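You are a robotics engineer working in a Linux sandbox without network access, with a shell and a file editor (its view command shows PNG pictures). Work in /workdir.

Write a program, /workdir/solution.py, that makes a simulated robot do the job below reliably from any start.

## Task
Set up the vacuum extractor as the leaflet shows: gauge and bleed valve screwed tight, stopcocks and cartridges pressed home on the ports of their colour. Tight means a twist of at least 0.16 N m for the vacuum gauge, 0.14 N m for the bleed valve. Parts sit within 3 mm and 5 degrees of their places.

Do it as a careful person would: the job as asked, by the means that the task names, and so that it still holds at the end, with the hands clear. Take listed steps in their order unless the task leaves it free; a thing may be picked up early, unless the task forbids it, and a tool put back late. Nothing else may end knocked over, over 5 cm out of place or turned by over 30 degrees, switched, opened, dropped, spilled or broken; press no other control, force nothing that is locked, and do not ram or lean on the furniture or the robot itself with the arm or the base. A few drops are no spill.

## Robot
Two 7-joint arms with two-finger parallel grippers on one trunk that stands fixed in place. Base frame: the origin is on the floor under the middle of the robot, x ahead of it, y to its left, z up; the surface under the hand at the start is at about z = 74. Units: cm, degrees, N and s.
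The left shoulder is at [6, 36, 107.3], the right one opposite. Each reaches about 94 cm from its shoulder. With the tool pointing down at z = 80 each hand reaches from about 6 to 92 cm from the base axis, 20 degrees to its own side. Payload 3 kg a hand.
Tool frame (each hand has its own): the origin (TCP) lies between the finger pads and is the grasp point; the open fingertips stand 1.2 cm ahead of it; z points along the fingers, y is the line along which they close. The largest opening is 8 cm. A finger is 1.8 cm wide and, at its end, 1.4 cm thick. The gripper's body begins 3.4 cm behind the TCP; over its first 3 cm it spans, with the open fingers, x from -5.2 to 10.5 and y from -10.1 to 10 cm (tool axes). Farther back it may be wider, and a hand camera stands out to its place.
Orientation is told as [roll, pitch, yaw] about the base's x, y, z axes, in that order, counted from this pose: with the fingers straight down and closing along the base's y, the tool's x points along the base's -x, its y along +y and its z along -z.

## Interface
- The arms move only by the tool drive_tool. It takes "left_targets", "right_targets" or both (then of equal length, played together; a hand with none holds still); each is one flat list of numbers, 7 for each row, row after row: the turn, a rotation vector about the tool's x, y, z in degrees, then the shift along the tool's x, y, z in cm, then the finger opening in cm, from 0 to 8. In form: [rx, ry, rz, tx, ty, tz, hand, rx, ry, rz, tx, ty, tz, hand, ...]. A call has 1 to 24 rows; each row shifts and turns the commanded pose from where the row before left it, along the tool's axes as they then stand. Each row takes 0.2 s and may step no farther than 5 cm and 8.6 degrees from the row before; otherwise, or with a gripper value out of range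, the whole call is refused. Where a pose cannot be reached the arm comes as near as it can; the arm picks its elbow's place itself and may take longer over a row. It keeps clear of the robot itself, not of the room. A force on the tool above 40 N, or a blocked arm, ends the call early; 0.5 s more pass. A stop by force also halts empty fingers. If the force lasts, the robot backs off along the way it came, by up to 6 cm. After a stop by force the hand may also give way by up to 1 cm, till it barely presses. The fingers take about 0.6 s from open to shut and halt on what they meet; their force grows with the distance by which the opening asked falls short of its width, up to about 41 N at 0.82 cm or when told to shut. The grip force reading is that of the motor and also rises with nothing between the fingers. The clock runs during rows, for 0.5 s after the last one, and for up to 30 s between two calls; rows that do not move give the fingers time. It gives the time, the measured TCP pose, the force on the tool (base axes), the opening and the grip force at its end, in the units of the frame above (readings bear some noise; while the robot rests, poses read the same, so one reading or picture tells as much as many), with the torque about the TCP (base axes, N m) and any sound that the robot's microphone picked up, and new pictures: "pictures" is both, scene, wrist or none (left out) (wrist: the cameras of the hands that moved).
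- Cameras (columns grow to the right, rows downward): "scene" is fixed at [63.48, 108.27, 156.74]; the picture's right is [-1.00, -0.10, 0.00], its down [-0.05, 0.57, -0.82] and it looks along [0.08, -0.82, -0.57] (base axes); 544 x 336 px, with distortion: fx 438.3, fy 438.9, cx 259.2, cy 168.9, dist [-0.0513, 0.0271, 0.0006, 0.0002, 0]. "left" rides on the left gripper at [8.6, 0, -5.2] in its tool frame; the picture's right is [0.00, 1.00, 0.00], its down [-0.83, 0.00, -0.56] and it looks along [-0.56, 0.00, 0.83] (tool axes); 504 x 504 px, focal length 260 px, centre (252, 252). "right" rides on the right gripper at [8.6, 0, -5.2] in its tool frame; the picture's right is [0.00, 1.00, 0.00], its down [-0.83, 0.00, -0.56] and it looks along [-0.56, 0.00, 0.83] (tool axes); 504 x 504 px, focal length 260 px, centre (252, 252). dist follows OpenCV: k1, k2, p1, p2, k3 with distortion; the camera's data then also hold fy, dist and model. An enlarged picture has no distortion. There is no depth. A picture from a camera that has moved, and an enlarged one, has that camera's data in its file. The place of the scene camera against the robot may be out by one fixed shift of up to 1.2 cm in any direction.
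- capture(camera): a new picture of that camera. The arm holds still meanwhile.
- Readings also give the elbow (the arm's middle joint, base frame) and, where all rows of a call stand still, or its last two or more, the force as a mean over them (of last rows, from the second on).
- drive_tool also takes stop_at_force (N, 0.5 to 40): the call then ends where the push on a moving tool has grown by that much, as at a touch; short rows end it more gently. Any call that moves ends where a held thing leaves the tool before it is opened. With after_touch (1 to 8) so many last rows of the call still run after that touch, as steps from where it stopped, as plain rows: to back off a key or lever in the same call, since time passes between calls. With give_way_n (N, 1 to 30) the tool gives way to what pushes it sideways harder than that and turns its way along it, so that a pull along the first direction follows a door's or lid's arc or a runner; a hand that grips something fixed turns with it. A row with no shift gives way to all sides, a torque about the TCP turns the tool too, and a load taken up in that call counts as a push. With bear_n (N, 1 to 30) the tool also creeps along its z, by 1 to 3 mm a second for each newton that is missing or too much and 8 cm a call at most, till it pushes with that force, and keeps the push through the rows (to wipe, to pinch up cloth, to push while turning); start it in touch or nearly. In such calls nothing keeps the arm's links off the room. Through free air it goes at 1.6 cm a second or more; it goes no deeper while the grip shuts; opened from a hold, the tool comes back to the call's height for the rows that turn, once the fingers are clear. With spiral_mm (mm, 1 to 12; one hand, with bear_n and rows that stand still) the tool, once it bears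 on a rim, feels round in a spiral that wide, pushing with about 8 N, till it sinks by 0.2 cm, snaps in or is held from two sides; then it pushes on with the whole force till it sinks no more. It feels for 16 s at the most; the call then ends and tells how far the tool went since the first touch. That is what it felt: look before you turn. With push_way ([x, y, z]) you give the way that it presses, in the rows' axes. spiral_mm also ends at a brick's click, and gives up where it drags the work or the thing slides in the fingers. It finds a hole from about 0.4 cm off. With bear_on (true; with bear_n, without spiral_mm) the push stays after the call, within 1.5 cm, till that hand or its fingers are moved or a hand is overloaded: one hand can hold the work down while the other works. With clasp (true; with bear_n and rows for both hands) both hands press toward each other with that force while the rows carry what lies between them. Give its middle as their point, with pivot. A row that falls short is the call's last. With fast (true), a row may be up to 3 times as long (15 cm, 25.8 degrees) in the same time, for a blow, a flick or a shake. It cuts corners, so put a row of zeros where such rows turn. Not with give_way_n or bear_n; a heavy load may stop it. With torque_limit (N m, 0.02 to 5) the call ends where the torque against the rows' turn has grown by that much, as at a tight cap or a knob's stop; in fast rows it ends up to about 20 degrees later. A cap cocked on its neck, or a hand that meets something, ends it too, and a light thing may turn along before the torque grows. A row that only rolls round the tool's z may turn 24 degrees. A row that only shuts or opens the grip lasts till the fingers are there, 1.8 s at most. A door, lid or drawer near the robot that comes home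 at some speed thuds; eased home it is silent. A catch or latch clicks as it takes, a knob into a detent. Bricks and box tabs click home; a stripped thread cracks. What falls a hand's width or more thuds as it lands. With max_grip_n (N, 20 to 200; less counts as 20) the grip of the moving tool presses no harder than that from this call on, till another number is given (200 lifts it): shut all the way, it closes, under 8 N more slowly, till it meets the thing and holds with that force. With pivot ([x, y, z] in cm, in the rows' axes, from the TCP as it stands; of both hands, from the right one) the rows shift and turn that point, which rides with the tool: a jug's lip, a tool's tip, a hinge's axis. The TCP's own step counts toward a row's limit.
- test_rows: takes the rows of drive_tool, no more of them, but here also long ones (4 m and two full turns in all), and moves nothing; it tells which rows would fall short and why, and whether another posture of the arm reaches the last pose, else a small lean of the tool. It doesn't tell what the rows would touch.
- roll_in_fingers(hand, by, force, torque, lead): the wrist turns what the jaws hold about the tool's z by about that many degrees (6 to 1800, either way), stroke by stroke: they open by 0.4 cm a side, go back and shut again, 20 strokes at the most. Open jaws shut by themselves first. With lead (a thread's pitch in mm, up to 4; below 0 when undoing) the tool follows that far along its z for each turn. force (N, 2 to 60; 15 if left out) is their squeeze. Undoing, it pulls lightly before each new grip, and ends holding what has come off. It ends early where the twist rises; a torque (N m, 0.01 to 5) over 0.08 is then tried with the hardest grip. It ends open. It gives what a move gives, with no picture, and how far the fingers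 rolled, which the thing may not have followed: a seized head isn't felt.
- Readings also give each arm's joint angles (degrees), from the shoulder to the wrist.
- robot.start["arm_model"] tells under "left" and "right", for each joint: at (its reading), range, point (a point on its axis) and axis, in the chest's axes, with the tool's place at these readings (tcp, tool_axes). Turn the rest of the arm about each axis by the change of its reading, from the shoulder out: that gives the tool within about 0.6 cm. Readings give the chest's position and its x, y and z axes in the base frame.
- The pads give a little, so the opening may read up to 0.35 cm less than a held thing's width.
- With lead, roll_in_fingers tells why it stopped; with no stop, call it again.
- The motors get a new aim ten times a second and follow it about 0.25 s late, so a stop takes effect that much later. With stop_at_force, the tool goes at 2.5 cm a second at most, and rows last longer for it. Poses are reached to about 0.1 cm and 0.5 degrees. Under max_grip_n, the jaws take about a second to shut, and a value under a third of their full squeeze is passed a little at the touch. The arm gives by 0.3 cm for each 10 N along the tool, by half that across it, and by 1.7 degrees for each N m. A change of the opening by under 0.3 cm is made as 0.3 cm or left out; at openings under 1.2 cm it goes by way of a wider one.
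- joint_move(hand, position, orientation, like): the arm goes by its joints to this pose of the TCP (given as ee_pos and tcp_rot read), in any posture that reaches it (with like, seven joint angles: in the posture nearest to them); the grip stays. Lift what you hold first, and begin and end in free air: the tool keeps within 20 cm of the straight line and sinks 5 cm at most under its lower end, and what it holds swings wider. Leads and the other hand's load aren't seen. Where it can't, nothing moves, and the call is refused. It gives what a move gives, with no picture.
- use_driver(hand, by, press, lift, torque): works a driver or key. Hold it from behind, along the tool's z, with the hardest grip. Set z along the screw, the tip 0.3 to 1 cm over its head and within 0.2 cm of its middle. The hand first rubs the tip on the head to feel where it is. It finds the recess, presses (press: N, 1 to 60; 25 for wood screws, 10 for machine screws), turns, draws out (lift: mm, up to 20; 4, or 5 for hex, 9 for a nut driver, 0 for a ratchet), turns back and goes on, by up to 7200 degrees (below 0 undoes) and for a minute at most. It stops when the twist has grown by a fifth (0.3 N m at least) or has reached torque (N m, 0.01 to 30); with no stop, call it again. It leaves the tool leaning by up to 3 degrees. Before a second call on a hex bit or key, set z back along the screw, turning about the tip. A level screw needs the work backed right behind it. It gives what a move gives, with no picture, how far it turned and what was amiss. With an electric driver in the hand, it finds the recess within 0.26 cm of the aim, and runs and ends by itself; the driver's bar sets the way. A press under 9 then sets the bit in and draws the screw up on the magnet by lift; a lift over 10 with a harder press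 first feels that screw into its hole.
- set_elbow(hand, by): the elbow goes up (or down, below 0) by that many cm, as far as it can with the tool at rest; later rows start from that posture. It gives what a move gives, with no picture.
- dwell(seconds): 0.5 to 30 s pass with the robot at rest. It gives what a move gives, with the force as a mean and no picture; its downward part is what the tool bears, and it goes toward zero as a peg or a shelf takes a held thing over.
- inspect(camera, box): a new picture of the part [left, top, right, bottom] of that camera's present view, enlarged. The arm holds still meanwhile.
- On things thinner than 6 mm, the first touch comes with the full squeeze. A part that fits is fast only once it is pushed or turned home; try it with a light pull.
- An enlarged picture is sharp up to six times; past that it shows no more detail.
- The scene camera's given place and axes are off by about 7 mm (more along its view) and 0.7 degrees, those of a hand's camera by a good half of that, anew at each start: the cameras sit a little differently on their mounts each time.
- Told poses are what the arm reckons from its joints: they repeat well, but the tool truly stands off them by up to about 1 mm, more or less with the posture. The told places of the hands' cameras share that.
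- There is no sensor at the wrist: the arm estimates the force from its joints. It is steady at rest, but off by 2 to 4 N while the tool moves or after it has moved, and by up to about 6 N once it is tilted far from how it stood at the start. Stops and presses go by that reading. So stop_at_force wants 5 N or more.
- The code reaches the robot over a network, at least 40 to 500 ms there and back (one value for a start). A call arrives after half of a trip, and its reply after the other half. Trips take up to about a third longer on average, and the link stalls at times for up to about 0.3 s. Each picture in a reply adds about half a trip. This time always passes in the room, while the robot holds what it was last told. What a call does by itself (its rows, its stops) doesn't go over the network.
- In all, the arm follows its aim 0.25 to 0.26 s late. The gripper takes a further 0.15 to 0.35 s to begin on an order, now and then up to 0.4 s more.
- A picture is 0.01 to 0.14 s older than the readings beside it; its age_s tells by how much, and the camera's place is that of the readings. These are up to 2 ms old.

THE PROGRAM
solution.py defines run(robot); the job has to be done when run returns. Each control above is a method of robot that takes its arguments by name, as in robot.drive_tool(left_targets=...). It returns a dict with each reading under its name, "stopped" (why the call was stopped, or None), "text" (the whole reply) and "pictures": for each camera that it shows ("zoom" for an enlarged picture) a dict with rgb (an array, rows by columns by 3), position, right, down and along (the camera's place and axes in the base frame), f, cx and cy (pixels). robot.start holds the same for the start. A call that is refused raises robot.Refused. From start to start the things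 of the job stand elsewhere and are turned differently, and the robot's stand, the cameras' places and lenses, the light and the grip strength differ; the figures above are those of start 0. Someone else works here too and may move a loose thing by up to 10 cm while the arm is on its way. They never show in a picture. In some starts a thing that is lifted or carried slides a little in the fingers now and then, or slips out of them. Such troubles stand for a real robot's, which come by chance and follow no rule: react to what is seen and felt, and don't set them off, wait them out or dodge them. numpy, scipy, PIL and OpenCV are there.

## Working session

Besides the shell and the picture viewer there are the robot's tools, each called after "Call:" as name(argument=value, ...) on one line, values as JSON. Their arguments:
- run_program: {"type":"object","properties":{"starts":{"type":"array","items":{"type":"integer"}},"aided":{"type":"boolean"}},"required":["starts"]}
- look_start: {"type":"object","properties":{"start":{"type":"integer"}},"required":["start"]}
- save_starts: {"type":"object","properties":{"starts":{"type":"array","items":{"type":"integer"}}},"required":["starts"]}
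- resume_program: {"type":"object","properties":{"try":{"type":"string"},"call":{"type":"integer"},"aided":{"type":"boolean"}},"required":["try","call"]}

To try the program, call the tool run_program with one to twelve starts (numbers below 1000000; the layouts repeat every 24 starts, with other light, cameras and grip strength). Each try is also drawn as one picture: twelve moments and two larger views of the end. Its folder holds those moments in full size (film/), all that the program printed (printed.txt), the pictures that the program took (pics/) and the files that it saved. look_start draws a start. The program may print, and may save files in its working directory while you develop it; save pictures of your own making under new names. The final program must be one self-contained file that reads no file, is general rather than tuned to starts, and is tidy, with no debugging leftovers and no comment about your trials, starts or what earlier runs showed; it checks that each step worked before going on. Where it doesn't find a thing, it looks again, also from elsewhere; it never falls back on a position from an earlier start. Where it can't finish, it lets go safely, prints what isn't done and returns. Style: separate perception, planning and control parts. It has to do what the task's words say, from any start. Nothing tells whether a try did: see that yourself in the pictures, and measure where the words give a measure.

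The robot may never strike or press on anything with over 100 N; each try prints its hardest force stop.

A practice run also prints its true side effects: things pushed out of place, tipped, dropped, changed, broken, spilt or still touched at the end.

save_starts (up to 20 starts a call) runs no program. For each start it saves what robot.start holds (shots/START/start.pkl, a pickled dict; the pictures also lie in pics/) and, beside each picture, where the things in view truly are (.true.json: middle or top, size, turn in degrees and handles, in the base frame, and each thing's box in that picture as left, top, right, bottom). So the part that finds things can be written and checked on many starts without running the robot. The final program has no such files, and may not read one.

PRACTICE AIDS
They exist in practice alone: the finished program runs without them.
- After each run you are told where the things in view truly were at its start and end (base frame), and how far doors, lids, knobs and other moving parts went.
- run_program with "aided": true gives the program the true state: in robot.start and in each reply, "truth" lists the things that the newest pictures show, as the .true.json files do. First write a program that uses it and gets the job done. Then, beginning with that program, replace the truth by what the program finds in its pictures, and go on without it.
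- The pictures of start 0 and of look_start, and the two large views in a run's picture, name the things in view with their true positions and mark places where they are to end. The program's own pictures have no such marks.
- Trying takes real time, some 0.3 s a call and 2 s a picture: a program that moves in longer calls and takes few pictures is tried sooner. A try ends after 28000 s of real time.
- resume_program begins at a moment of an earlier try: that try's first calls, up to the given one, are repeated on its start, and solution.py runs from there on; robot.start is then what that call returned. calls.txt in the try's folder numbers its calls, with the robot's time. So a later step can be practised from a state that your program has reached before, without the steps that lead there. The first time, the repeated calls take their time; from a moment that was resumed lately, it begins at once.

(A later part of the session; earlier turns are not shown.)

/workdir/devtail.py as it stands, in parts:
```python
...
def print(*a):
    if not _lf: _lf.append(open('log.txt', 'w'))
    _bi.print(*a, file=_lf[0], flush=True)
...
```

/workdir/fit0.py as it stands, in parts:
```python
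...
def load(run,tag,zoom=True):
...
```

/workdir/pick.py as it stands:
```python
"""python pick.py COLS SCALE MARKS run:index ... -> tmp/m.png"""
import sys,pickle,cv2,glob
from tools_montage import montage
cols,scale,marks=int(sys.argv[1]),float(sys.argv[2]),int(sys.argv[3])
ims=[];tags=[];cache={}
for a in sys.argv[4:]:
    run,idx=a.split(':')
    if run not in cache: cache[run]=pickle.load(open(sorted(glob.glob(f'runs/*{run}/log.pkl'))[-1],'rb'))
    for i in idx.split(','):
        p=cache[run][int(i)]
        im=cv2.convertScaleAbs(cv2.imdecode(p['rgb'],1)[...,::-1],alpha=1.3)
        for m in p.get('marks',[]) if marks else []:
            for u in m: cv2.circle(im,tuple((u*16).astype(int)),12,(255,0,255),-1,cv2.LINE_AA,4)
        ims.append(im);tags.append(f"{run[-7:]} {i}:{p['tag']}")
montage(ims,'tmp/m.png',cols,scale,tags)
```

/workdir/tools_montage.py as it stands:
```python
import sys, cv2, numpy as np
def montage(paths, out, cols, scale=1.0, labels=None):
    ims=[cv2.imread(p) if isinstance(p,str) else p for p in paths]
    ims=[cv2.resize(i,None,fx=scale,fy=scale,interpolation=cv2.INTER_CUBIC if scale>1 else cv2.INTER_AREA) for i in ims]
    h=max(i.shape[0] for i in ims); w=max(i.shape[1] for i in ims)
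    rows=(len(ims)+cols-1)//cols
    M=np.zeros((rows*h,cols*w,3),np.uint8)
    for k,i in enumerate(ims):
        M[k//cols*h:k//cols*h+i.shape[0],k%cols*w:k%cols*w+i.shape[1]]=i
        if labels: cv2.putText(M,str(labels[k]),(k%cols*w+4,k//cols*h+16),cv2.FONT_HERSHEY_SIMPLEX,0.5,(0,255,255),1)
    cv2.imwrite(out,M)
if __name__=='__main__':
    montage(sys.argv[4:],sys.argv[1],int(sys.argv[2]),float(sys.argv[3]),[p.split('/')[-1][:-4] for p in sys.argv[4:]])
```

```bash
cd /workdir && for s in 25 35 41; do echo "--- $s"; awk '/== rack/{f=1} /== tube/{f=0} f' runs/020_start$s/printed.txt | cut -c1-210; done
```

```text
--- 25
== rack call 28 t 78 real 154 cpu 27
  [8] locate rack 0.89 (60.93 23.85 74.00 | yaw -86.41 tilt 0.02) change [-0.02 -0.02 -0.  ] rot [-0.   -0.01  0.05]
  [9] measure rack 0.88 (60.93 23.83 74.00 | yaw -86.43 tilt 0.16) change [0.01 0.   0.01] rot [-0.06 -0.13 -0.02]
  [10] locate tank 0.49 (79.04 7.18 73.99 | yaw -97.51 tilt 0.02) change [ 0.17  0.   -0.03] rot [-0.02  0.   -0.28]
  [11] measure_held rack 0.77 (79.04 7.11 87.74 | yaw -97.47 tilt 0.19) change [-0.01 -0.06  0.03] rot [0.13 0.11 0.14]
    drive {'stop_at_force': 6}  call 42 t 106.8 [79.0, 7.2, 95.12] [0.1, -0.1, -7.3] F [1.5, -1.0, -1.4] Tz 0.03 o 1.34 38.2 stopped in row 3 (left hand): the force on the tool changed by as much as was asked; 
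    inserted (0.06 -0.08 11.64 | yaw 0.04 tilt 0.23) lean 0 yaw -7 o 1.34
the rack stopped 10.7 cm short of its seat
!! recover call 43 t 107.8 [78.97, 7.2, 96.04] [0.0, -0.1, -7.3] F [1.5, -0.7, -2.7] Tz -0.11 o 1.34 37.7  
== recover rack call 43 t 108 real 188 cpu 29
  [12] locate tank 0.57 (79.05 7.20 73.98 | yaw -97.47 tilt 0.01) change [-0.02  0.01 -0.  ] rot [ 0.02 -0.01  0.04]
  [13] measure_held rack 0.75 (79.16 7.23 87.72 | yaw -97.86 tilt 0.18) change [ 0.01 -0.03 -0.  ] rot [ 0.14  0.06 -0.11]
    drive {'stop_at_force': 6}  call 49 t 115.4 [79.0, 7.16, 95.1] [0.1, -0.4, -7.2] F [0.3, -1.7, 1.1] Tz -0.13 o 1.34 38.3 stopped in row 3 (left hand): the force on the tool changed by as much as was asked; 
    drive {'bear_n': 8, 'spiral_mm': 3, 'push_way': [0.006981260297961552, -0.0017452858334771775, 0.9999741076557989]}  call 50 t 120.7 [79.05, 7.6, 93.06] [-9.1, -0.5, -7.2] F [0.7, -0.9, 2.7] Tz -0.05 o 1.38
    drive {'stop_at_force': 6}  call 51 t 121.9 [79.06, 7.61, 93.03] [-9.7, -0.4, -7.3] F [1.5, -0.7, 0.4] Tz -0.05 o 1.34 38.2 stopped in row 3 (left hand): the force on the tool changed by as much as was aske
    inserted (1.15 -0.00 11.71 | yaw 0.05 tilt 8.91) lean 9 yaw -7 o 1.34
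the rack stopped 8.6 cm short of its seat
!! recover call 52 t 123.4 [79.06, 7.56, 95.98] [-8.6, -0.4, -7.3] F [1.2, -1.1, -1.2] Tz 0.02 o 1.34 38.0  
== recover rack call 52 t 123 real 210 cpu 30
  [14] locate tank 0.60 (78.99 7.16 73.98 | yaw -97.44 tilt 0.04) change [ 0.04 -0.05 -0.01] rot [-0.03  0.01  0.03]
  [15] measure_held rack 0.75 (78.80 7.09 87.66 | yaw -97.50 tilt 0.79) change [ 0.09 -0.05 -0.02] rot [0.21 0.65 0.24]
    drive {'stop_at_force': 6}  call 58 t 135.9 [78.95, 7.24, 84.39] [0.3, -0.8, -7.2] F [0.5, -0.2, 2.0] Tz 0.07 o 1.34 37.9 stopped in row 24 (left hand): the force on the tool changed by as much as was asked
    inserted (0.03 -0.05 0.02 | yaw -0.06 tilt 0.27) lean 1 yaw -7 o 1.34
  [16] measure_seated rack 0.70 (78.96 7.13 74.99 | yaw -97.37 tilt 0.21) change [ 0.04 -0.03  0.01] rot [-0.03 -0.2   0.08]
--- 35
== rack call 51 t 128 real 200 cpu 30
  [11] locate rack 0.88 (59.46 27.94 73.98 | yaw -88.09 tilt 0.02) change [-0.01  0.01 -0.02] rot [0.01 0.   0.11]
  [12] measure rack 0.87 (59.47 27.94 73.99 | yaw -88.18 tilt 0.13) change [-0.    0.01  0.01] rot [-0.1  -0.07 -0.09]
  [13] locate tank 0.64 (68.85 2.84 73.99 | yaw -79.91 tilt 0.02) change [ 0.04 -0.01 -0.02] rot [-0.01 -0.03  0.02]
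  [14] measure_held rack 0.73 (68.83 2.90 87.79 | yaw -79.84 tilt 0.36) change [ 0.02  0.04 -0.05] rot [-0.03  0.23 -0.04]
    drive {'stop_at_force': 6}  call 65 t 154.0 [68.92, 2.67, 94.7] [-0.9, -1.0, 10.4] F [-0.9, 1.7, 0.0] Tz -0.11 o 1.36 28.0 stopped in row 4 (left hand): the force on the tool changed by as much as was asked
    inserted (0.08 0.03 11.55 | yaw 0.16 tilt 0.25) lean 1 yaw 10 o 1.35
the rack stopped 10.3 cm short of its seat
!! recover call 66 t 155.2 [68.88, 2.72, 95.91] [-0.2, -0.8, 10.4] F [-0.5, 2.0, -1.4] Tz -0.04 o 1.35 28.4  
== recover rack call 66 t 155 real 230 cpu 32
  [15] locate tank 0.66 (68.86 2.84 74.00 | yaw -79.94 tilt 0.02) change [-0.    0.01  0.  ] rot [-0.   -0.   -0.04]
  [16] measure_held rack 0.73 (68.79 2.76 87.63 | yaw -80.34 tilt 0.88) change [ 0.04 -0.09  0.03] rot [0.58 0.27 0.09]
    drive {'stop_at_force': 6}  call 72 t 168.5 [68.91, 2.72, 84.4] [0.5, -1.1, 10.3] F [-0.6, 1.8, 0.4] Tz -0.03 o 1.35 27.8 stopped in row 24 (left hand): the force on the tool changed by as much as was asked
    inserted (0.06 0.06 0.00 | yaw 0.02 tilt 0.15) lean 1 yaw 10 o 1.35
  [17] measure_seated rack 0.68 (68.86 2.81 74.99 | yaw -79.86 tilt 0.11) change [ 0.03 -0.   -0.  ] rot [-0.03 -0.09  0.09]
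--- 41
== rack call 40 t 99 real 170 cpu 27
  [10] locate rack 0.93 (61.70 34.56 74.03 | yaw -96.76 tilt 0.01) change [-0.01 -0.02  0.03] rot [-0.   -0.01 -0.02]
  [11] measure rack 0.93 (61.73 34.54 74.02 | yaw -96.80 tilt 0.13) change [ 0.01  0.03 -0.01] rot [ 0.14  0.01 -0.03]
  [12] locate tank 0.80 (63.96 5.05 74.02 | yaw -109.97 tilt 0.04) change [-0.02  0.02  0.01] rot [-0.01 -0.01  0.  ]
  [13] measure_held rack 0.85 (63.87 5.06 87.74 | yaw -109.68 tilt 0.29) change [ 0.02 -0.04  0.  ] rot [ 0.1   0.15 -0.12]
    drive {'stop_at_force': 6}  call 54 t 123.4 [64.1, 4.97, 95.07] [0.0, 0.0, -20.5] F [-0.6, 1.6, 1.0] Tz -0.03 o 1.35 37.2 stopped in row 3 (left hand): the force on the tool changed by as much as was asked;
    inserted (-0.01 0.04 11.71 | yaw -0.21 tilt 0.12) lean 0 yaw -21 o 1.33
the rack stopped 10.7 cm short of its seat
!! recover call 55 t 124.4 [64.03, 5.07, 96.09] [0.1, 0.1, -20.6] F [0.0, 0.8, -3.1] Tz -0.27 o 1.33 36.7  
== recover rack call 55 t 124 real 201 cpu 29
  [14] locate tank 0.80 (63.98 5.07 74.02 | yaw -109.95 tilt 0.04) change [-0.03  0.   -0.01] rot [-0.    0.    0.02]
  [15] measure_held rack 0.85 (63.95 5.06 87.72 | yaw -109.57 tilt 0.19) change [ 0.03  0.   -0.01] rot [ 0.   -0.03 -0.01]
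    drive {'stop_at_force': 6}  call 61 t 137.0 [64.05, 5.02, 84.4] [0.0, 0.0, -20.5] F [0.8, 0.6, 0.9] Tz 0.36 o 1.33 37.2 stopped in row 24 (left hand): the force on the tool changed by as much as was asked; 
    inserted (0.07 0.05 0.04 | yaw -0.11 tilt 0.17) lean 0 yaw -20 o 1.33
  [16] measure_seated rack 0.80 (63.99 5.02 75.03 | yaw -109.99 tilt 0.13) change [0.04 0.03 0.01] rot [ 0.09  0.02 -0.03]
```

```bash
cd /workdir && for s in 31 36 35; do echo "--- $s"; awk '/== lid/{f=1} /== gauge/{f=0} f' runs/020_start$s/printed.txt | grep -v -E "recover|locate lid|measure lid"| cut -c1-170; done; echo; for s in 25 29 32 37 38 40 41 42 43; do echo -n "$s "; awk '/== lid/{f=1} /== gauge/{f=0} f' runs/020_start$s/printed.txt | grep -E "measure_seated"| cut -c1-170; done
```

```text
--- 31
== lid call 169 t 380 real 491 cpu 47
  [54] locate tank 0.54 (67.95 6.11 73.98 | yaw -70.10 tilt 0.04) change [-0.1   0.   -0.05] rot [0.04 0.06 0.03]
  [55] measure_held lid 0.81 (67.96 6.06 87.76 | yaw -70.12 tilt 0.76) change [-0.05 -0.01 -0.02] rot [-0.01 -0.62 -0.07]
    drive {'stop_at_force': 6}  call 184 t 413.4 [67.87, 6.1, 90.11] [0.2, 0.9, 19.8] F [-1.2, -1.2, -1.8] Tz -0.02 o 6.87 41.7 stopped in row 4 (right hand): the force o
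    inserted (0.01 -0.09 3.34 | yaw 0.09 tilt 0.46) lean 1 yaw 20 o 6.87
the lid stopped 2.1 cm short of its seat
  [56] locate tank 0.58 (67.95 6.10 73.98 | yaw -70.09 tilt 0.01) change [ 0.   -0.01  0.  ] rot [-0.03 -0.02  0.01]
  [57] measure_held lid 0.78 (67.92 6.07 87.76 | yaw -70.00 tilt 0.11) change [-0.02  0.02 -0.02] rot [-0.03  0.1  -0.03]
    drive {'stop_at_force': 6}  call 191 t 424.4 [67.89, 6.13, 90.18] [0.1, 0.8, 19.9] F [-0.1, -0.6, -2.6] Tz 0.01 o 6.87 42.2 stopped in row 3 (right hand): the force o
    drive {'stop_at_force': 6}  call 193 t 444.9 [67.74, 5.94, 87.91] [0.0, 0.8, 18.1] F [-1.2, -0.7, 1.1] Tz 0.08 o 6.87 41.8 stopped in row 1 (right hand): the force on
    inserted (0.10 -0.18 -0.04 | yaw -1.70 tilt 0.05) lean 1 yaw 18 o 6.87
  [58] measure_seated lid 0.89 (67.74 5.93 83.29 | yaw -71.19 tilt 0.08) change [ 0.1  -0.25  0.01] rot [-0.09  0.02 -1.1 ]
--- 36
== lid call 146 t 342 real 401 cpu 43
  [47] locate tank 0.63 (67.98 3.07 74.04 | yaw -90.20 tilt 0.06) change [-0.01  0.11  0.01] rot [ 0.04  0.01 -0.42]
  [48] measure_held lid 0.82 (67.97 3.08 87.76 | yaw -89.90 tilt 0.52) change [-0.04  0.05 -0.03] rot [-0.03 -0.5  -0.07]
    drive {'stop_at_force': 6}  call 161 t 378.5 [68.05, 3.06, 90.19] [-0.2, 0.1, -0.3] F [-0.3, -0.4, -4.0] Tz 0.09 o 6.86 33.8 stopped in row 4 (right hand): the force 
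    inserted (0.02 0.07 3.36 | yaw -0.10 tilt 0.24) lean 0 yaw -0 o 6.86
the lid stopped 2.2 cm short of its seat
  [49] locate tank 0.62 (67.96 3.05 74.05 | yaw -90.16 tilt 0.06) change [ 0.02 -0.02  0.01] rot [-0.    0.01  0.05]
  [50] measure_held lid 0.81 (67.89 3.04 87.77 | yaw -90.30 tilt 0.27) change [ 0.04 -0.01  0.01] rot [ 0.05 -0.01  0.1 ]
    drive {'stop_at_force': 6}  call 168 t 392.4 [67.9, 3.02, 88.02] [0.1, 0.1, -0.3] F [0.0, 0.0, -3.6] Tz -0.05 o 6.86 34.3 stopped in row 7 (right hand): the force on 
    inserted (0.02 -0.07 -0.02 | yaw -0.14 tilt 0.15) lean 0 yaw -0 o 6.86
  [51] measure_seated lid 0.87 (67.91 3.02 83.33 | yaw -90.32 tilt 0.27) change [ 0.03 -0.05 -0.02] rot [-0.33  0.03 -0.16]
--- 35
== lid call 143 t 291 real 420 cpu 46
  [44] locate tank 0.49 (68.68 2.85 74.08 | yaw -79.84 tilt 0.04) change [0.03 0.02 0.04] rot [-0.   -0.01 -0.13]
  [45] measure_held lid 0.77 (68.73 2.97 87.83 | yaw -80.02 tilt 0.37) change [-0.05  0.05 -0.01] rot [ 0.05 -0.26 -0.06]
    drive {'stop_at_force': 6}  call 158 t 323.6 [68.69, 2.78, 88.65] [-0.5, 0.2, 10.2] F [4.5, 0.9, -2.5] Tz 0.06 o 6.86 27.8 stopped in row 7 (right hand): the force on
    inserted (0.02 -0.01 3.50 | yaw 0.42 tilt 0.15) lean 0 yaw 11 o 6.86
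the lid stopped 0.6 cm short of its seat
  [46] locate tank 0.49 (68.67 2.82 74.08 | yaw -79.84 tilt 0.03) change [ 0.02 -0.02 -0.  ] rot [-0.02 -0.    0.01]
  [47] measure_held lid 0.78 (68.83 2.86 87.80 | yaw -79.97 tilt 1.41) change [-0.12 -0.02  0.01] rot [ 0.17 -1.72  0.05]
    drive {'stop_at_force': 6}  call 165 t 335.3 [68.66, 2.79, 88.15] [0.1, 1.7, 10.3] F [4.1, 1.6, -2.7] Tz -0.02 o 6.86 27.9 stopped in row 7 (right hand): the force on
    inserted (-0.04 0.05 0.06 | yaw -0.04 tilt 0.28) lean 2 yaw 10 o 6.86
  [48] measure_seated lid 0.84 (68.72 2.85 83.31 | yaw -79.98 tilt 0.37) change [-0.01  0.05 -0.07] rot [-0.35 -0.11 -0.14]

25   [47] measure_seated lid 0.81 (60.00 7.95 83.31 | yaw -80.55 tilt 0.17) change [-0.    0.06 -0.01] rot [-0.18 -0.11 -0.33]
29   [50] measure_seated lid 0.89 (65.85 3.95 83.29 | yaw -109.45 tilt 0.47) change [-0.03 -0.04 -0.02] rot [-0.54  0.06 -0.07]
32   [44] measure_seated lid 0.79 (68.95 2.02 83.34 | yaw -89.84 tilt 0.40) change [-0.01  0.06  0.03] rot [-0.43  0.01  0.04]
37   [52] measure_seated lid 0.87 (57.99 12.96 83.31 | yaw -89.87 tilt 0.19) change [0.01 0.   0.01] rot [-0.14  0.1   0.24]
38   [54] measure_seated lid 0.86 (62.84 5.04 83.31 | yaw -109.99 tilt 0.27) change [0.16 0.16 0.01] rot [-0.28  0.11  0.33]
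40   [52] measure_seated lid 0.83 (63.78 6.07 83.30 | yaw -110.16 tilt 0.31) change [ 0.05  0.03 -0.02] rot [-0.38 -0.11 -0.07]
41   [47] measure_seated lid 0.85 (63.99 5.10 83.33 | yaw -110.11 tilt 0.19) change [ 0.08 -0.03 -0.01] rot [-0.27  0.02  0.04]
42   [43] measure_seated lid 0.82 (67.91 2.97 83.32 | yaw -79.82 tilt 0.13) change [0.06 0.03 0.02] rot [-0.18  0.09  0.05]
43   [43] measure_seated lid 0.82 (67.91 5.08 83.32 | yaw -79.61 tilt 0.34) change [ 0.    0.06 -0.06] rot [-0.42 -0.01 -0.21]
```

```bash
cd /workdir && awk '/== red cartridge/{f=1} f' runs/020_start32/printed.txt | grep -v "!! truth" | cut -c1-200 | head -42
```

```text
== red cartridge call 259 t 704 real 944 cpu 64
  [83] locate cartridge holder 0.77 (82.98 -22.18 73.99 | yaw -69.33 tilt 0.04) change [-0.04  0.03  0.  ] rot [-0.01 -0.03 -0.01]
  [84] measure red cartridge 0.77 (82.18 -20.09 74.52 | yaw -69.33 tilt 0.15) change [ 0.01 -0.01  0.01] rot [-0.05 -0.09 -0.  ]
  [85] locate tank 0.68 (68.88 2.06 74.00 | yaw -89.69 tilt 0.05) change [0.04 0.08 0.04] rot [ 0.01 -0.03 -0.02]
  [86] measure_held red cartridge 0.71 (68.76 8.68 92.42 | yaw -29.43 tilt 0.25) change [ 0.01  0.01 -0.01] rot [-0.21  0.07 -0.33]
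  [87] measure_seat lid 0.74 (68.90 2.08 83.31 | yaw -89.56 tilt 0.05) change [-0.01 -0.   -0.01] rot [0.   0.01 0.1 ]
    drive {'stop_at_force': 12}  call 273 t 730.0 [68.81, 8.67, 95.98] [-0.4, 9.9, 160.2] F [1.6, -2.6, -3.0] Tz 0.04 o 1.46 40.0 stopped in row 5 (right hand): the force on the tool changed by as muc
    inserted (0.03 -0.02 0.26 | yaw 0.05 tilt 0.29) lean 10 yaw 160 o 1.46
  [88] measure_seated red cartridge 0.20 (68.75 8.33 89.49 | yaw -29.56 tilt 0.85) change [ 0.09 -0.36 -0.07] rot [-0.71 -0.4  -0.  ]
the red cartridge does not sit as it should
!! recover call 276 t 734.1 [68.79, 8.7, 100.23] [-0.8, 9.7, 160.1] F [1.2, -0.6, 1.2] Tz -0.15 o 2.24 0.4  snap
== recover red cartridge call 276 t 734 real 995 cpu 68
!! believed (68.75 8.33 89.49 | yaw -29.56 tilt 0.85) [('red extraction cartridge', [68.8, 8.4, 95.2], -29.0, 2), ('yellow extraction cartridge', [85.3, -28.5, 78.2], -69.0, 0), ('green extraction car
== yellow cartridge call 289 t 748 real 1017 cpu 68
  [93] locate cartridge holder 0.69 (83.00 -22.18 73.96 | yaw -69.30 tilt 0.04) change [ 0.01  0.01 -0.04] rot [-0.01  0.    0.03]
  [94] measure yellow cartridge 0.83 (85.38 -28.49 74.50 | yaw -69.29 tilt 0.13) change [-0.01  0.    0.01] rot [ 0.02 -0.09  0.  ]
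  [95] locate tank 0.28 (68.88 2.06 74.00 | yaw -89.69 tilt 0.05) change [0. 0. 0.] rot [ 0. -0.  0.]
  [96] search 0.40 (68.96 1.86 74.09 | yaw -90.17 tilt 0.06) next 0.24
  [97] search 0.52 (68.96 2.15 74.04 | yaw -90.10 tilt 0.09) next 0.32
the tank has been moved
  [98] locate tank 0.28 (68.96 2.15 74.00 | yaw -90.10 tilt 0.00) change [0. 0. 0.] rot [0. 0. 0.]
  [99] search 0.40 (69.01 1.92 74.17 | yaw -90.60 tilt 0.09) next 0.24
  [100] search 0.51 (69.01 2.15 74.05 | yaw -90.22 tilt 0.08) next 0.36
the tank has been moved
  [101] locate tank 0.28 (69.01 2.15 74.00 | yaw -90.22 tilt 0.00) change [0. 0. 0.] rot [0. 0. 0.]
  [102] search 0.40 (68.97 1.81 74.10 | yaw -90.00 tilt 0.03) next 0.24
  [103] search 0.48 (68.99 2.16 74.01 | yaw -90.01 tilt 0.08) next 0.32
the tank has been moved
  [104] locate tank 0.29 (68.99 2.16 74.00 | yaw -90.01 tilt 0.00) change [0. 0. 0.] rot [0. 0. 0.]
  [105] search 0.41 (68.96 1.90 74.14 | yaw -89.96 tilt 0.05) next 0.24
  [106] search 0.50 (69.00 2.16 73.97 | yaw -90.05 tilt 0.08) next 0.34
the tank has been moved
  [107] locate tank 0.31 (69.00 2.16 74.00 | yaw -90.05 tilt 0.00) change [0. 0. 0.] rot [0. 0. 0.]
  [108] search 0.41 (69.02 1.95 74.25 | yaw -90.97 tilt 0.09) next 0.24
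  [109] search 0.50 (69.02 2.17 74.02 | yaw -90.15 tilt 0.08) next 0.33
the tank has been moved
  [110] locate tank 0.25 (69.02 2.17 74.00 | yaw -90.15 tilt 0.00) change [0. 0. 0.] rot [ 0.  0. -0.]
  [111] search 0.38 (68.97 1.81 74.14 | yaw -90.11 tilt 0.05) next 0.23
  [112] search 0.50 (69.02 2.19 73.98 | yaw -89.93 tilt 0.09) next 0.35
the tank has been moved
  [113] locate tank 0.27 (69.02 2.19 74.00 | yaw -89.93 tilt 0.00) change [0. 0. 0.] rot [ 0.  0. -0.]
  [114] search 0.41 (68.98 1.94 74.08 | yaw -90.10 tilt 0.06) next 0.24
```

```bash
cd /workdir && python pick.py 4 0.95 1 start32:86,87,88,89,90,91,95,96
```

```text
(no output)
```

View /workdir/tmp/m.png

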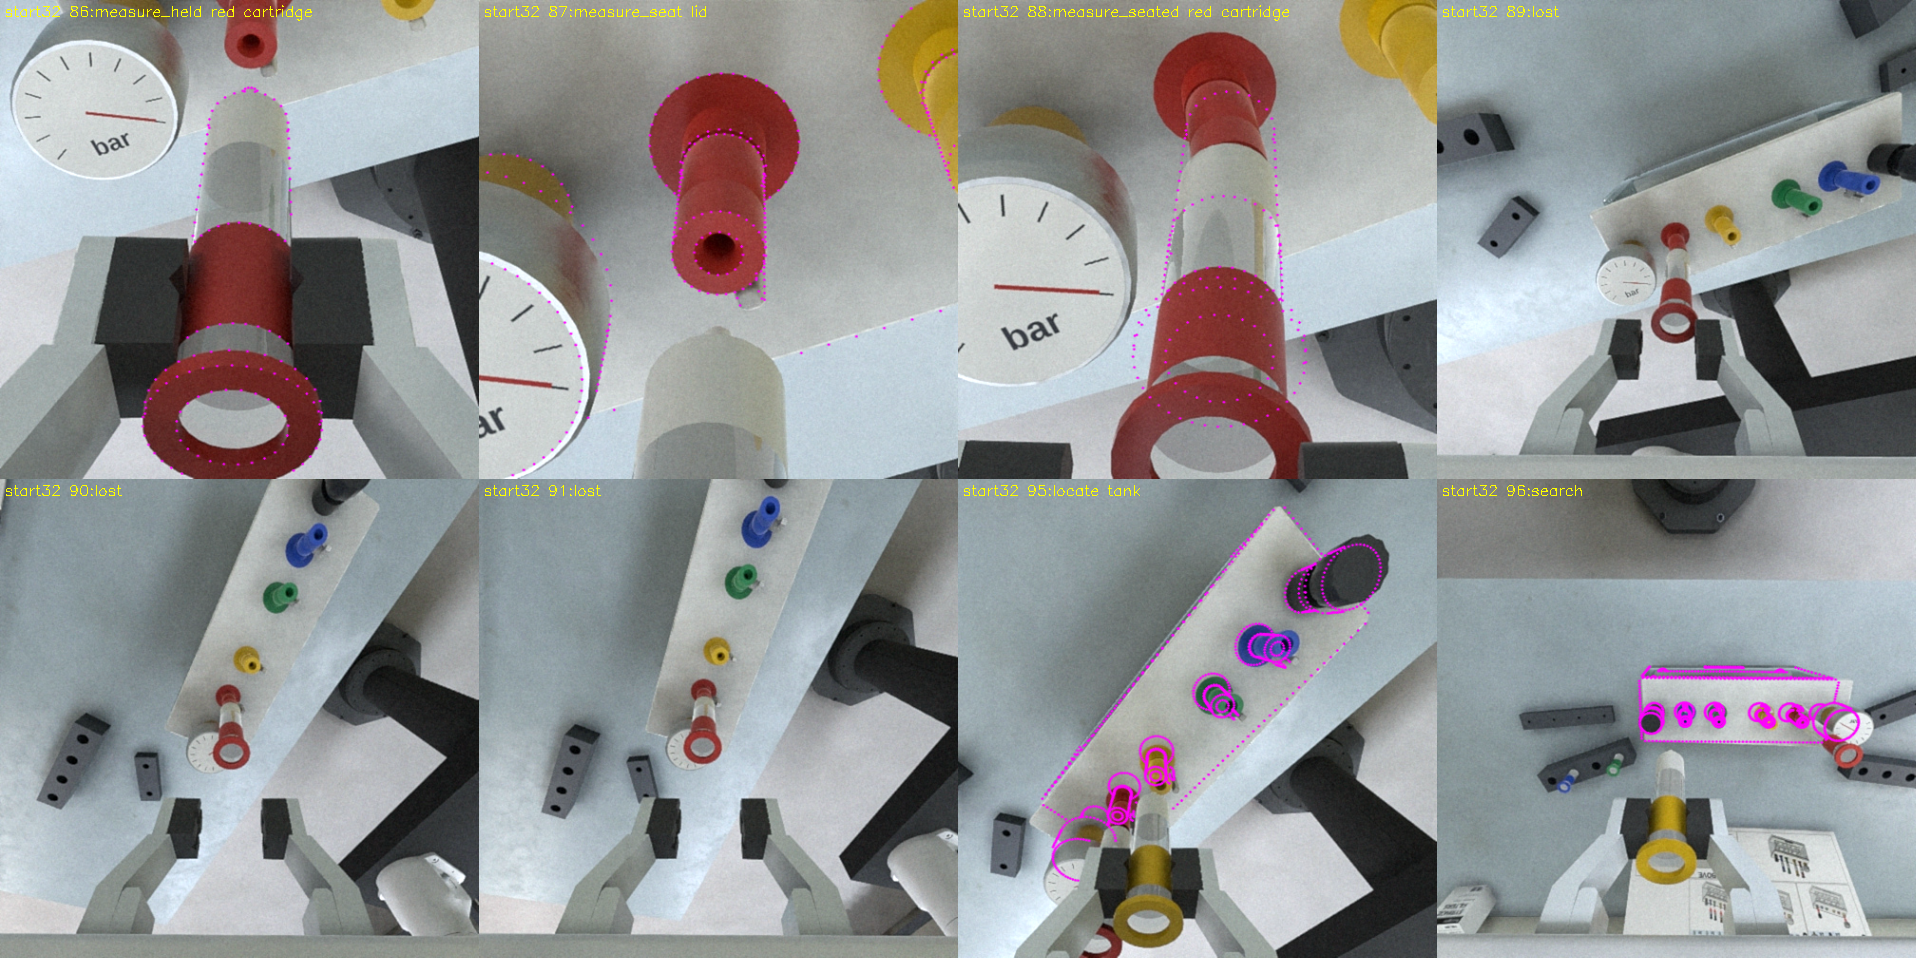

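```bash
cd /workdir && grep "!! " runs/020_start32/printed.txt | head -3 | cut -c1-600; sed -n '268,280p' runs/020_start32/calls.txt | cut -c1-260; grep -n -i -E "lid" runs/020_start32/printed.txt | tail -3 | cut -c1-300
```

```text
!! recover call 276 t 734.1 [68.79, 8.7, 100.23] [-0.8, 9.7, 160.1] F [1.2, -0.6, 1.2] Tz -0.15 o 2.24 0.4  snap
!! believed (68.75 8.33 89.49 | yaw -29.56 tilt 0.85) [('red extraction cartridge', [68.8, 8.4, 95.2], -29.0, 2), ('yellow extraction cartridge', [85.3, -28.5, 78.2], -69.0, 0), ('green extraction cartridge', [80.6, -15.8, 78.2], -69.0, 0)]
!! truth [('red extraction cartridge', [68.8, 8.3, 95.2], -29.0, 2), ('yellow extraction cartridge', [85.3, -28.5, 78.2], -69.0, 0), ('green extraction cartridge', [80.6, -15.8, 78.2], -69.0, 0)]
268 723.9 s drive_tool
269 724.2 s inspect
270 725.8 s inspect
271 726.8 s inspect
272 728.2 s drive_tool
273 730.0 s drive_tool
274 732.4 s drive_tool
275 734.1 s drive_tool
276 734.3 s inspect
277 734.9 s capture
278 735.3 s inspect
279 737.3 s drive_tool
280 738.9 s drive_tool
125:  [80] measure_seat lid 0.58 (68.82 2.11 83.28 | yaw -89.64 tilt 0.02) change [ 0.   -0.01  0.  ] rot [-0.    0.    0.03]
136:  [87] measure_seat lid 0.74 (68.90 2.08 83.31 | yaw -89.56 tilt 0.05) change [-0.01 -0.   -0.01] rot [0.   0.01 0.1 ]
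189:    self.install(part, self.the("lid"), frame(self.ports[part.colour], 0, height))
```

```bash
cd /workdir && awk '/== yellow cartridge/{f=1} f' runs/020_start42/printed.txt | grep -v "!! truth" | cut -c1-220 | head -36; python pick.py 4 0.95 1 start42:97,98,99,100,101,102,103,104
```

```text
== yellow cartridge call 274 t 659 real 867 cpu 63
  [88] locate cartridge holder 0.82 (86.51 -21.11 73.97 | yaw -97.78 tilt 0.04) change [-0.01 -0.02  0.01] rot [ 0.01  0.03 -0.01]
  [89] measure yellow cartridge 0.88 (85.59 -27.78 74.51 | yaw -97.78 tilt 0.04) change [-0.02 -0.01  0.02] rot [-0.05  0.01  0.  ]
  [90] locate tank 0.72 (67.84 2.95 73.99 | yaw -79.59 tilt 0.04) change [ 0.   -0.01  0.04] rot [0.01 0.02 0.05]
  [91] measure_held yellow cartridge 0.86 (67.52 5.79 92.49 | yaw -69.08 tilt 0.67) change [ 0.   -0.05 -0.  ] rot [ 0.44 -0.51 -0.69]
  [92] measure_seat lid 0.85 (67.86 2.92 83.29 | yaw -79.56 tilt 0.06) change [-0.   -0.01 -0.01] rot [0.01 0.01 0.03]
    drive {'stop_at_force': 12}  call 288 t 683.0 [67.4, 5.73, 95.94] [0.8, -9.4, 59.6] F [0.7, -1.6, -2.0] Tz 0.03 o 1.47 24.2 stopped in row 4 (right hand): the force on the tool changed by as much as was asked; the co
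    inserted (0.04 -0.05 0.24 | yaw -0.08 tilt 0.60) lean 9 yaw 60 o 1.47
  [93] measure_seated yellow cartridge 0.88 (67.26 5.69 89.56 | yaw -69.56 tilt 0.76) change [-0.05 -0.08  0.03] rot [-0.53 -0.62 -0.  ]
== green cartridge call 291 t 687 real 911 cpu 67
  [94] locate cartridge holder 0.75 (86.54 -21.13 74.01 | yaw -97.78 tilt 0.01) change [0.01 0.03 0.04] rot [-0.04 -0.03 -0.  ]
  [95] measure green cartridge 0.75 (87.47 -14.45 74.52 | yaw -97.78 tilt 0.03) change [ 0.01  0.02 -0.01] rot [-0.02 -0.   -0.  ]
  [96] locate tank 0.77 (67.72 2.92 73.98 | yaw -79.95 tilt 0.06) change [ 0.01 -0.12 -0.01] rot [-0.07 -0.07 -0.36]
  [97] measure_held green cartridge 0.83 (68.34 0.20 92.38 | yaw -79.48 tilt 0.22) change [-0.06 -0.02  0.01] rot [-0.05 -0.05 -0.32]
  [98] measure_seat lid 0.90 (67.75 2.90 83.28 | yaw -79.96 tilt 0.04) change [ 0.01 -0.   -0.  ] rot [-0.    0.   -0.04]
    drive {'stop_at_force': 12}  call 305 t 709.7 [68.33, 0.1, 96.02] [-0.5, 29.9, -170.4] F [-1.4, -1.8, -1.0] Tz 0.2 o 1.48 23.8 stopped in row 4 (right hand): the force on the tool changed by as much as was asked; the
    inserted (0.02 0.12 0.31 | yaw -0.02 tilt 0.35) lean 30 yaw 190 o 1.48
  [99] measure_seated green cartridge 0.08 (67.63 -0.55 89.54 | yaw -79.95 tilt 0.77) change [ 0.58 -0.72  0.01] rot [-0.28 -0.68  0.  ]
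the green cartridge does not sit as it should
!! recover call 308 t 713.1 [68.24, 0.12, 100.16] [-0.5, 29.9, -170.5] F [-1.9, -1.1, 1.9] Tz 0.19 o 2.28 0.1  snap
== recover green cartridge call 308 t 713 real 956 cpu 71
!! believed (67.63 -0.55 89.54 | yaw -79.95 tilt 0.77) [('red extraction cartridge', [67.2, 7.6, 93.2], -79.0, 0), ('yellow extraction cartridge', [67.9, 3.9, 93.3], -69.0, 0), ('green extraction cartridge', [69.0, -1.6,
== blue cartridge call 321 t 732 real 977 cpu 71
  [104] locate cartridge holder 0.81 (86.51 -21.10 73.99 | yaw -97.74 tilt 0.01) change [-0.02 -0.04 -0.02] rot [0.   0.   0.04]
  [105] measure blue cartridge 0.86 (86.20 -23.35 74.51 | yaw -97.74 tilt 0.04) change [ 0.02 -0.   -0.01] rot [-0.02  0.04 -0.  ]
  [106] locate tank 0.81 (68.44 1.17 74.04 | yaw -78.59 tilt 0.04) change [1.85 0.39 0.06] rot [0.   0.04 1.36]
  [107] locate tank 0.73 (68.41 1.16 74.05 | yaw -78.56 tilt 0.01) change [ 0.01 -0.02  0.01] rot [0.03 0.01 0.03]
  [108] measure_held blue cartridge 0.86 (69.74 -5.30 92.45 | yaw -158.77 tilt 0.50) change [-0.02 -0.04 -0.03] rot [-0.   -0.12 -0.01]
  [109] measure_seat lid 0.83 (68.43 1.14 83.35 | yaw -78.56 tilt 0.04) change [-0.01 -0.   -0.01] rot [-0.    0.01  0.01]
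    drive {'stop_at_force': 12}  call 337 t 757.8 [69.82, -5.33, 95.78] [0.0, 20.1, 91.3] F [-0.8, -0.6, 1.1] Tz 0.04 o 1.48 24.3 stopped in row 5 (right hand): the force on the tool changed by as much as was asked; the 
    inserted (-0.05 -0.00 -0.03 | yaw 0.29 tilt 0.36) lean 20 yaw 91 o 1.48
  [110] measure_seated blue cartridge 0.87 (69.71 -5.29 89.55 | yaw -158.56 tilt 0.31) change [ 0.02 -0.05 -0.04] rot [-0.07 -0.29  0.  ]
DONE
```

View /workdir/tmp/m.png

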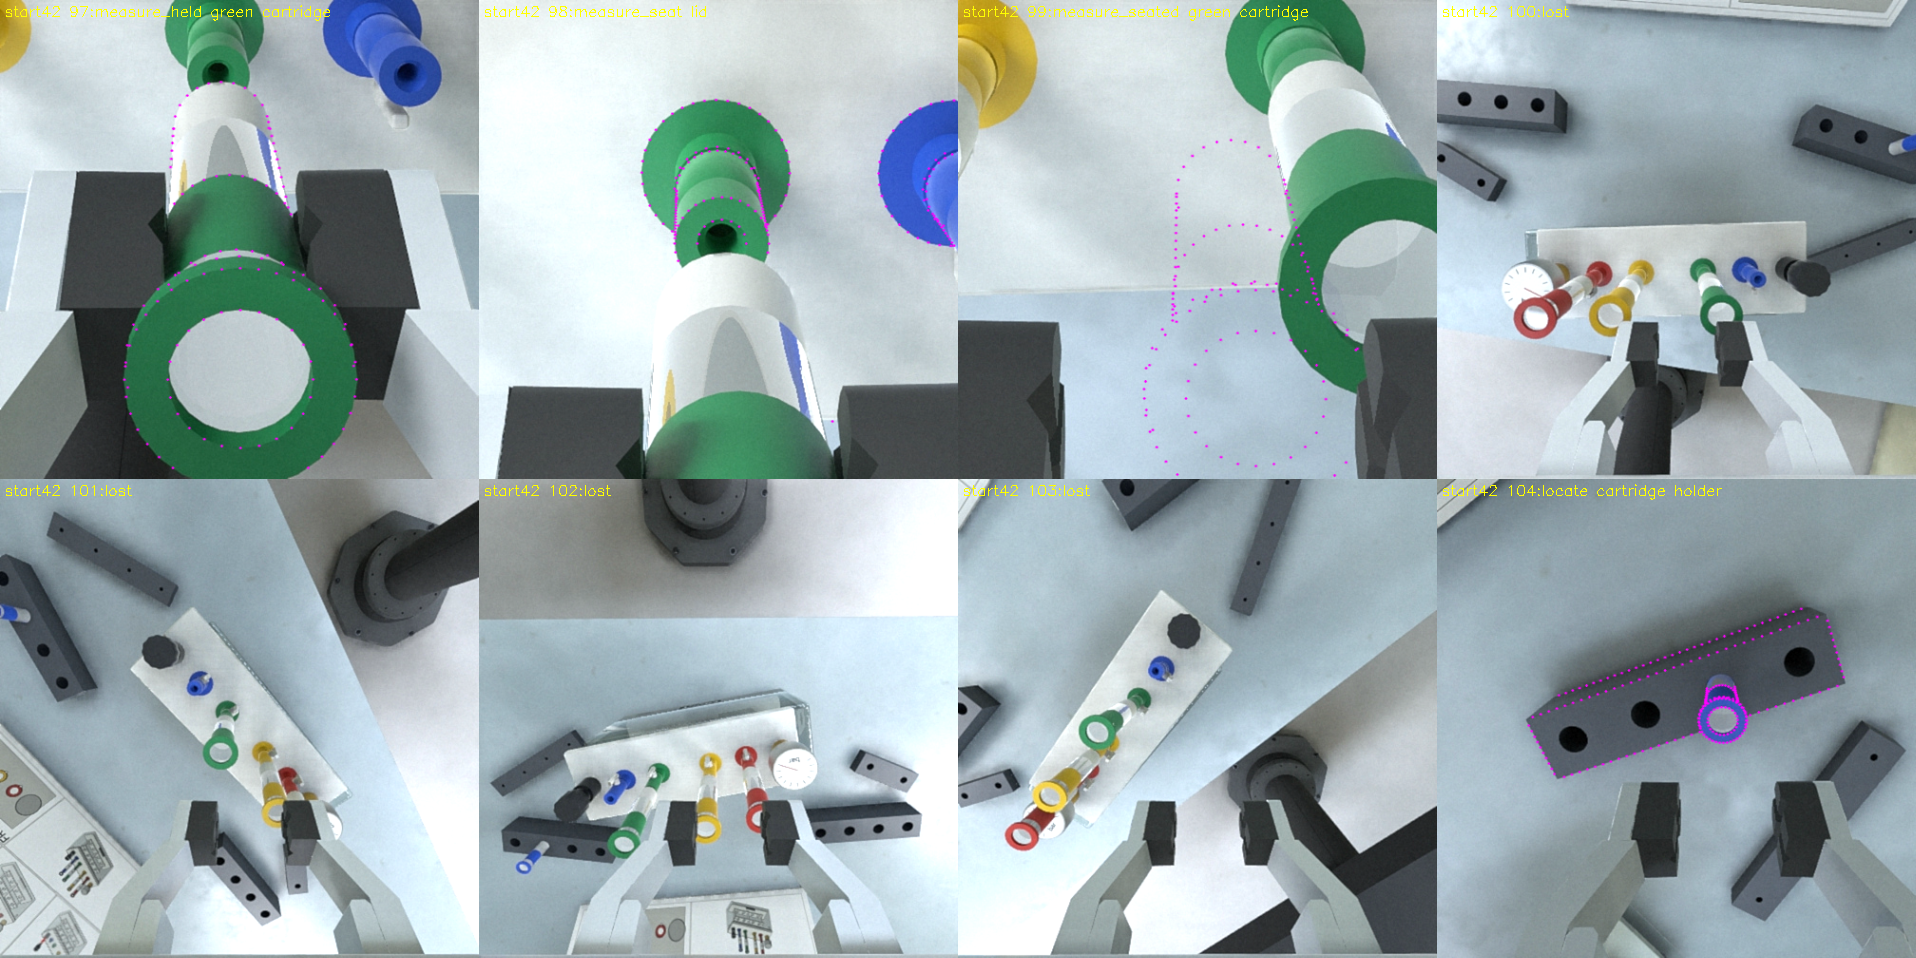

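```bash
cd /workdir && for s in 29 37 38 43; do echo "--- $s"; grep -B3 -A7 -m1 "slipped" runs/020_start$s/printed.txt | cut -c1-330; done; grep -n "lost" -c runs/020_start38/printed.txt; python - <<'E'
import pickle
for s in (38,43):
    L=pickle.load(open(f'runs/020_start{s}/log.pkl','rb')); print(s,[(i,p['call']) for i,p in enumerate(L) if p['tag']=='lost'])
E
```

```text
--- 29
  [39] locate lid 0.93 (63.91 -23.73 73.97 | yaw -81.99 tilt 0.02) change [-0.01 -0.03 -0.04] rot [-0.    0.01  0.02]
  [40] measure lid 0.91 (63.95 -23.74 73.99 | yaw -82.00 tilt 0.19) change [0.02 0.03 0.02] rot [-0.16  0.06 -0.  ]
    drive {}  call 134 t 317.5 [63.84, -23.72, 82.62] [0.1, 0.0, 8.2] F [-2.2, 1.0, -0.6] Tz -0.03 o 0.99 0.0 stopped in row 5 (right hand): the held thing left the tool; the commanded pose is now the measured one 
the lid slipped from the fingers
!! recover call 134 t 317.5 [63.84, -23.72, 82.62] [0.1, 0.0, 8.2] F [-2.2, 1.0, -0.6] Tz -0.03 o 0.99 0.0 stopped in row 5 (right hand): the held thing left the tool; the commanded pose is now the measured one 
== recover lid call 134 t 318 real 434 cpu 40
!! believed (63.92 -23.74 77.97 | yaw -81.90 tilt 0.03) [('extractor lid', [63.9, -23.9, 76.6], -83.0, 0)]
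!! truth [('extractor lid', [63.9, -23.9, 76.6], -83.0, 0)]
!! truth [('extractor lid', [63.9, -23.9, 76.6], -83.0, 0)]
!! truth [('extractor lid', [63.9, -23.9, 76.6], -83.0, 0)]
  [45] search 0.93 (63.88 -23.73 73.97 | yaw -82.13 tilt 0.02) next 0.54
--- 37
  [10] locate rack 0.92 (59.89 35.37 74.01 | yaw -82.82 tilt 0.02) change [-0.01  0.01  0.01] rot [-0.    0.01 -0.06]
  [11] measure rack 0.90 (59.89 35.38 73.99 | yaw -82.73 tilt 0.10) change [-0.   -0.   -0.01] rot [0.03 0.08 0.09]
    drive {}  call 48 t 116.2 [59.84, 35.4, 87.41] [-0.2, 0.0, 7.7] F [0.1, 0.8, 0.2] Tz -0.01 o 0.0 33.7 stopped in row 5 (left hand): the held thing left the tool; the commanded pose is now the measured one 
the rack slipped from the fingers
!! recover call 48 t 116.2 [59.84, 35.4, 87.41] [-0.2, 0.0, 7.7] F [0.1, 0.8, 0.2] Tz -0.01 o 0.0 33.7 stopped in row 5 (left hand): the held thing left the tool; the commanded pose is now the measured one 
== recover rack call 48 t 116 real 173 cpu 31
!! believed (59.82 35.41 78.01 | yaw -82.73 tilt 0.10) [('collection rack', [60.1, 35.7, 79.0], -82.0, 0)]
!! truth [('collection rack', [60.1, 35.7, 79.0], -82.0, 0)]
!! truth [('collection rack', [60.1, 35.7, 79.0], -82.0, 0)]
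!! truth [('collection rack', [60.1, 35.7, 79.0], -82.0, 0)]
  [16] search 0.87 (60.11 35.87 74.00 | yaw -82.18 tilt 0.04) next 0.48
--- 38
  [55] locate fitting holder 0.77 (77.90 23.02 74.03 | yaw -113.61 tilt 0.03) change [-0.02 -0.02  0.03] rot [-0.    0.03  0.57]
  [56] measure gauge 0.80 (79.11 25.76 74.64 | yaw -113.61 tilt 0.10) change [-0.    0.01  0.01] rot [ 0.05  0.05 -0.  ]
    drive {}  call 189 t 360.9 [78.9, 25.56, 90.35] [-0.3, 0.0, -63.5] F [0.2, 0.2, 1.2] Tz -0.08 o 0.0 31.4 stopped in row 5 (left hand): the held thing left the tool; the commanded pose is now the measured one 
the gauge slipped from the fingers
!! recover call 189 t 360.9 [78.9, 25.56, 90.35] [-0.3, 0.0, -63.5] F [0.2, 0.2, 1.2] Tz -0.08 o 0.0 31.4 stopped in row 5 (left hand): the held thing left the tool; the commanded pose is now the measured one 
== recover gauge call 189 t 361 real 538 cpu 51
!! believed (78.91 25.55 87.27 | yaw -113.61 tilt 0.20) [('vacuum gauge', [70.5, 24.4, 75.9], -28.0, 180)]
!! truth [('vacuum gauge', [70.5, 24.4, 75.9], -28.0, 180), ('gauge block', [78.0, 22.9, 74.8], -113.0, 0)]
!! truth [('vacuum gauge', [70.5, 24.4, 75.9], -28.0, 180), ('gauge block', [78.0, 22.9, 74.8], -113.0, 0)]
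!! truth [('vacuum gauge', [70.5, 24.4, 75.9], -28.0, 180), ('gauge block', [78.0, 22.9, 74.8], -113.0, 0)]
== valve call 202 t 376 real 559 cpu 51
--- 43
  [57] locate stopcock holder 0.82 (73.50 -21.95 73.99 | yaw -91.42 tilt 0.01) change [-0.06 -0.01 -0.01] rot [-0.01  0.01 -0.04]
  [58] measure red stopcock 0.87 (73.40 -24.24 74.63 | yaw -92.03 tilt 0.04) change [ 0.04 -0.04  0.01] rot [ 0.04 -0.   -0.6 ]
    drive {}  call 192 t 571.4 [71.96, -16.43, 91.29] [0.1, 0.0, 90.6] F [0.8, -0.5, -0.2] Tz -0.05 o 0.0 23.9 stopped in row 7 (right hand): the held thing left the tool; the commanded pose is now the measured one thud
the red stopcock slipped from the fingers
!! recover call 192 t 571.4 [71.96, -16.43, 91.29] [0.1, 0.0, 90.6] F [0.8, -0.5, -0.2] Tz -0.05 o 0.0 23.9 stopped in row 7 (right hand): the held thing left the tool; the commanded pose is now the measured one thud
== recover red stopcock call 192 t 571 real 739 cpu 51
!! believed (71.90 -16.44 87.22 | yaw -89.43 tilt 0.27) [('red stopcock', [55.3, -21.7, 75.0], -73.0, 91), ('yellow stopcock', [73.2, -15.2, 76.3], -91.0, 0), ('green stopcock', [72.9, -28.7, 76.3], -91.0, 0), ('blue stopcock', [73.1, -19.6, 76.3], -92.0, 0)]
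!! truth [('red stopcock', [55.3, -21.7, 75.0], -74.0, 90), ('yellow stopcock', [73.2, -15.2, 76.3], -91.0, 0), ('green stopcock', [72.9, -28.7, 76.3], -91.0, 0), ('blue stopcock', [73.1, -19.6, 76.3], -92.0, 0)]
!! truth [('red stopcock', [55.3, -21.7, 75.0], -74.0, 90), ('yellow stopcock', [73.2, -15.2, 76.3], -91.0, 0), ('green stopcock', [72.9, -28.7, 76.3], -91.0, 0), ('blue stopcock', [73.1, -19.6, 76.3], -92.0, 0)]
!! truth [('red stopcock', [55.3, -21.7, 75.0], -74.0, 90), ('yellow stopcock', [73.2, -15.2, 76.3], -91.0, 0), ('green stopcock', [72.9, -28.7, 76.3], -91.0, 0), ('blue stopcock', [73.1, -19.6, 76.3], -92.0, 0)]
== yellow stopcock call 205 t 588 real 759 cpu 51
0
38 [(57, 191), (58, 195), (59, 198), (60, 201)]
43 [(59, 194), (60, 198), (61, 201), (62, 204)]
```

```bash
cd /workdir && python pick.py 4 0.95 0 start38:57,58,59,60 start43:59,60,61,62
```

```text
(no output)
```

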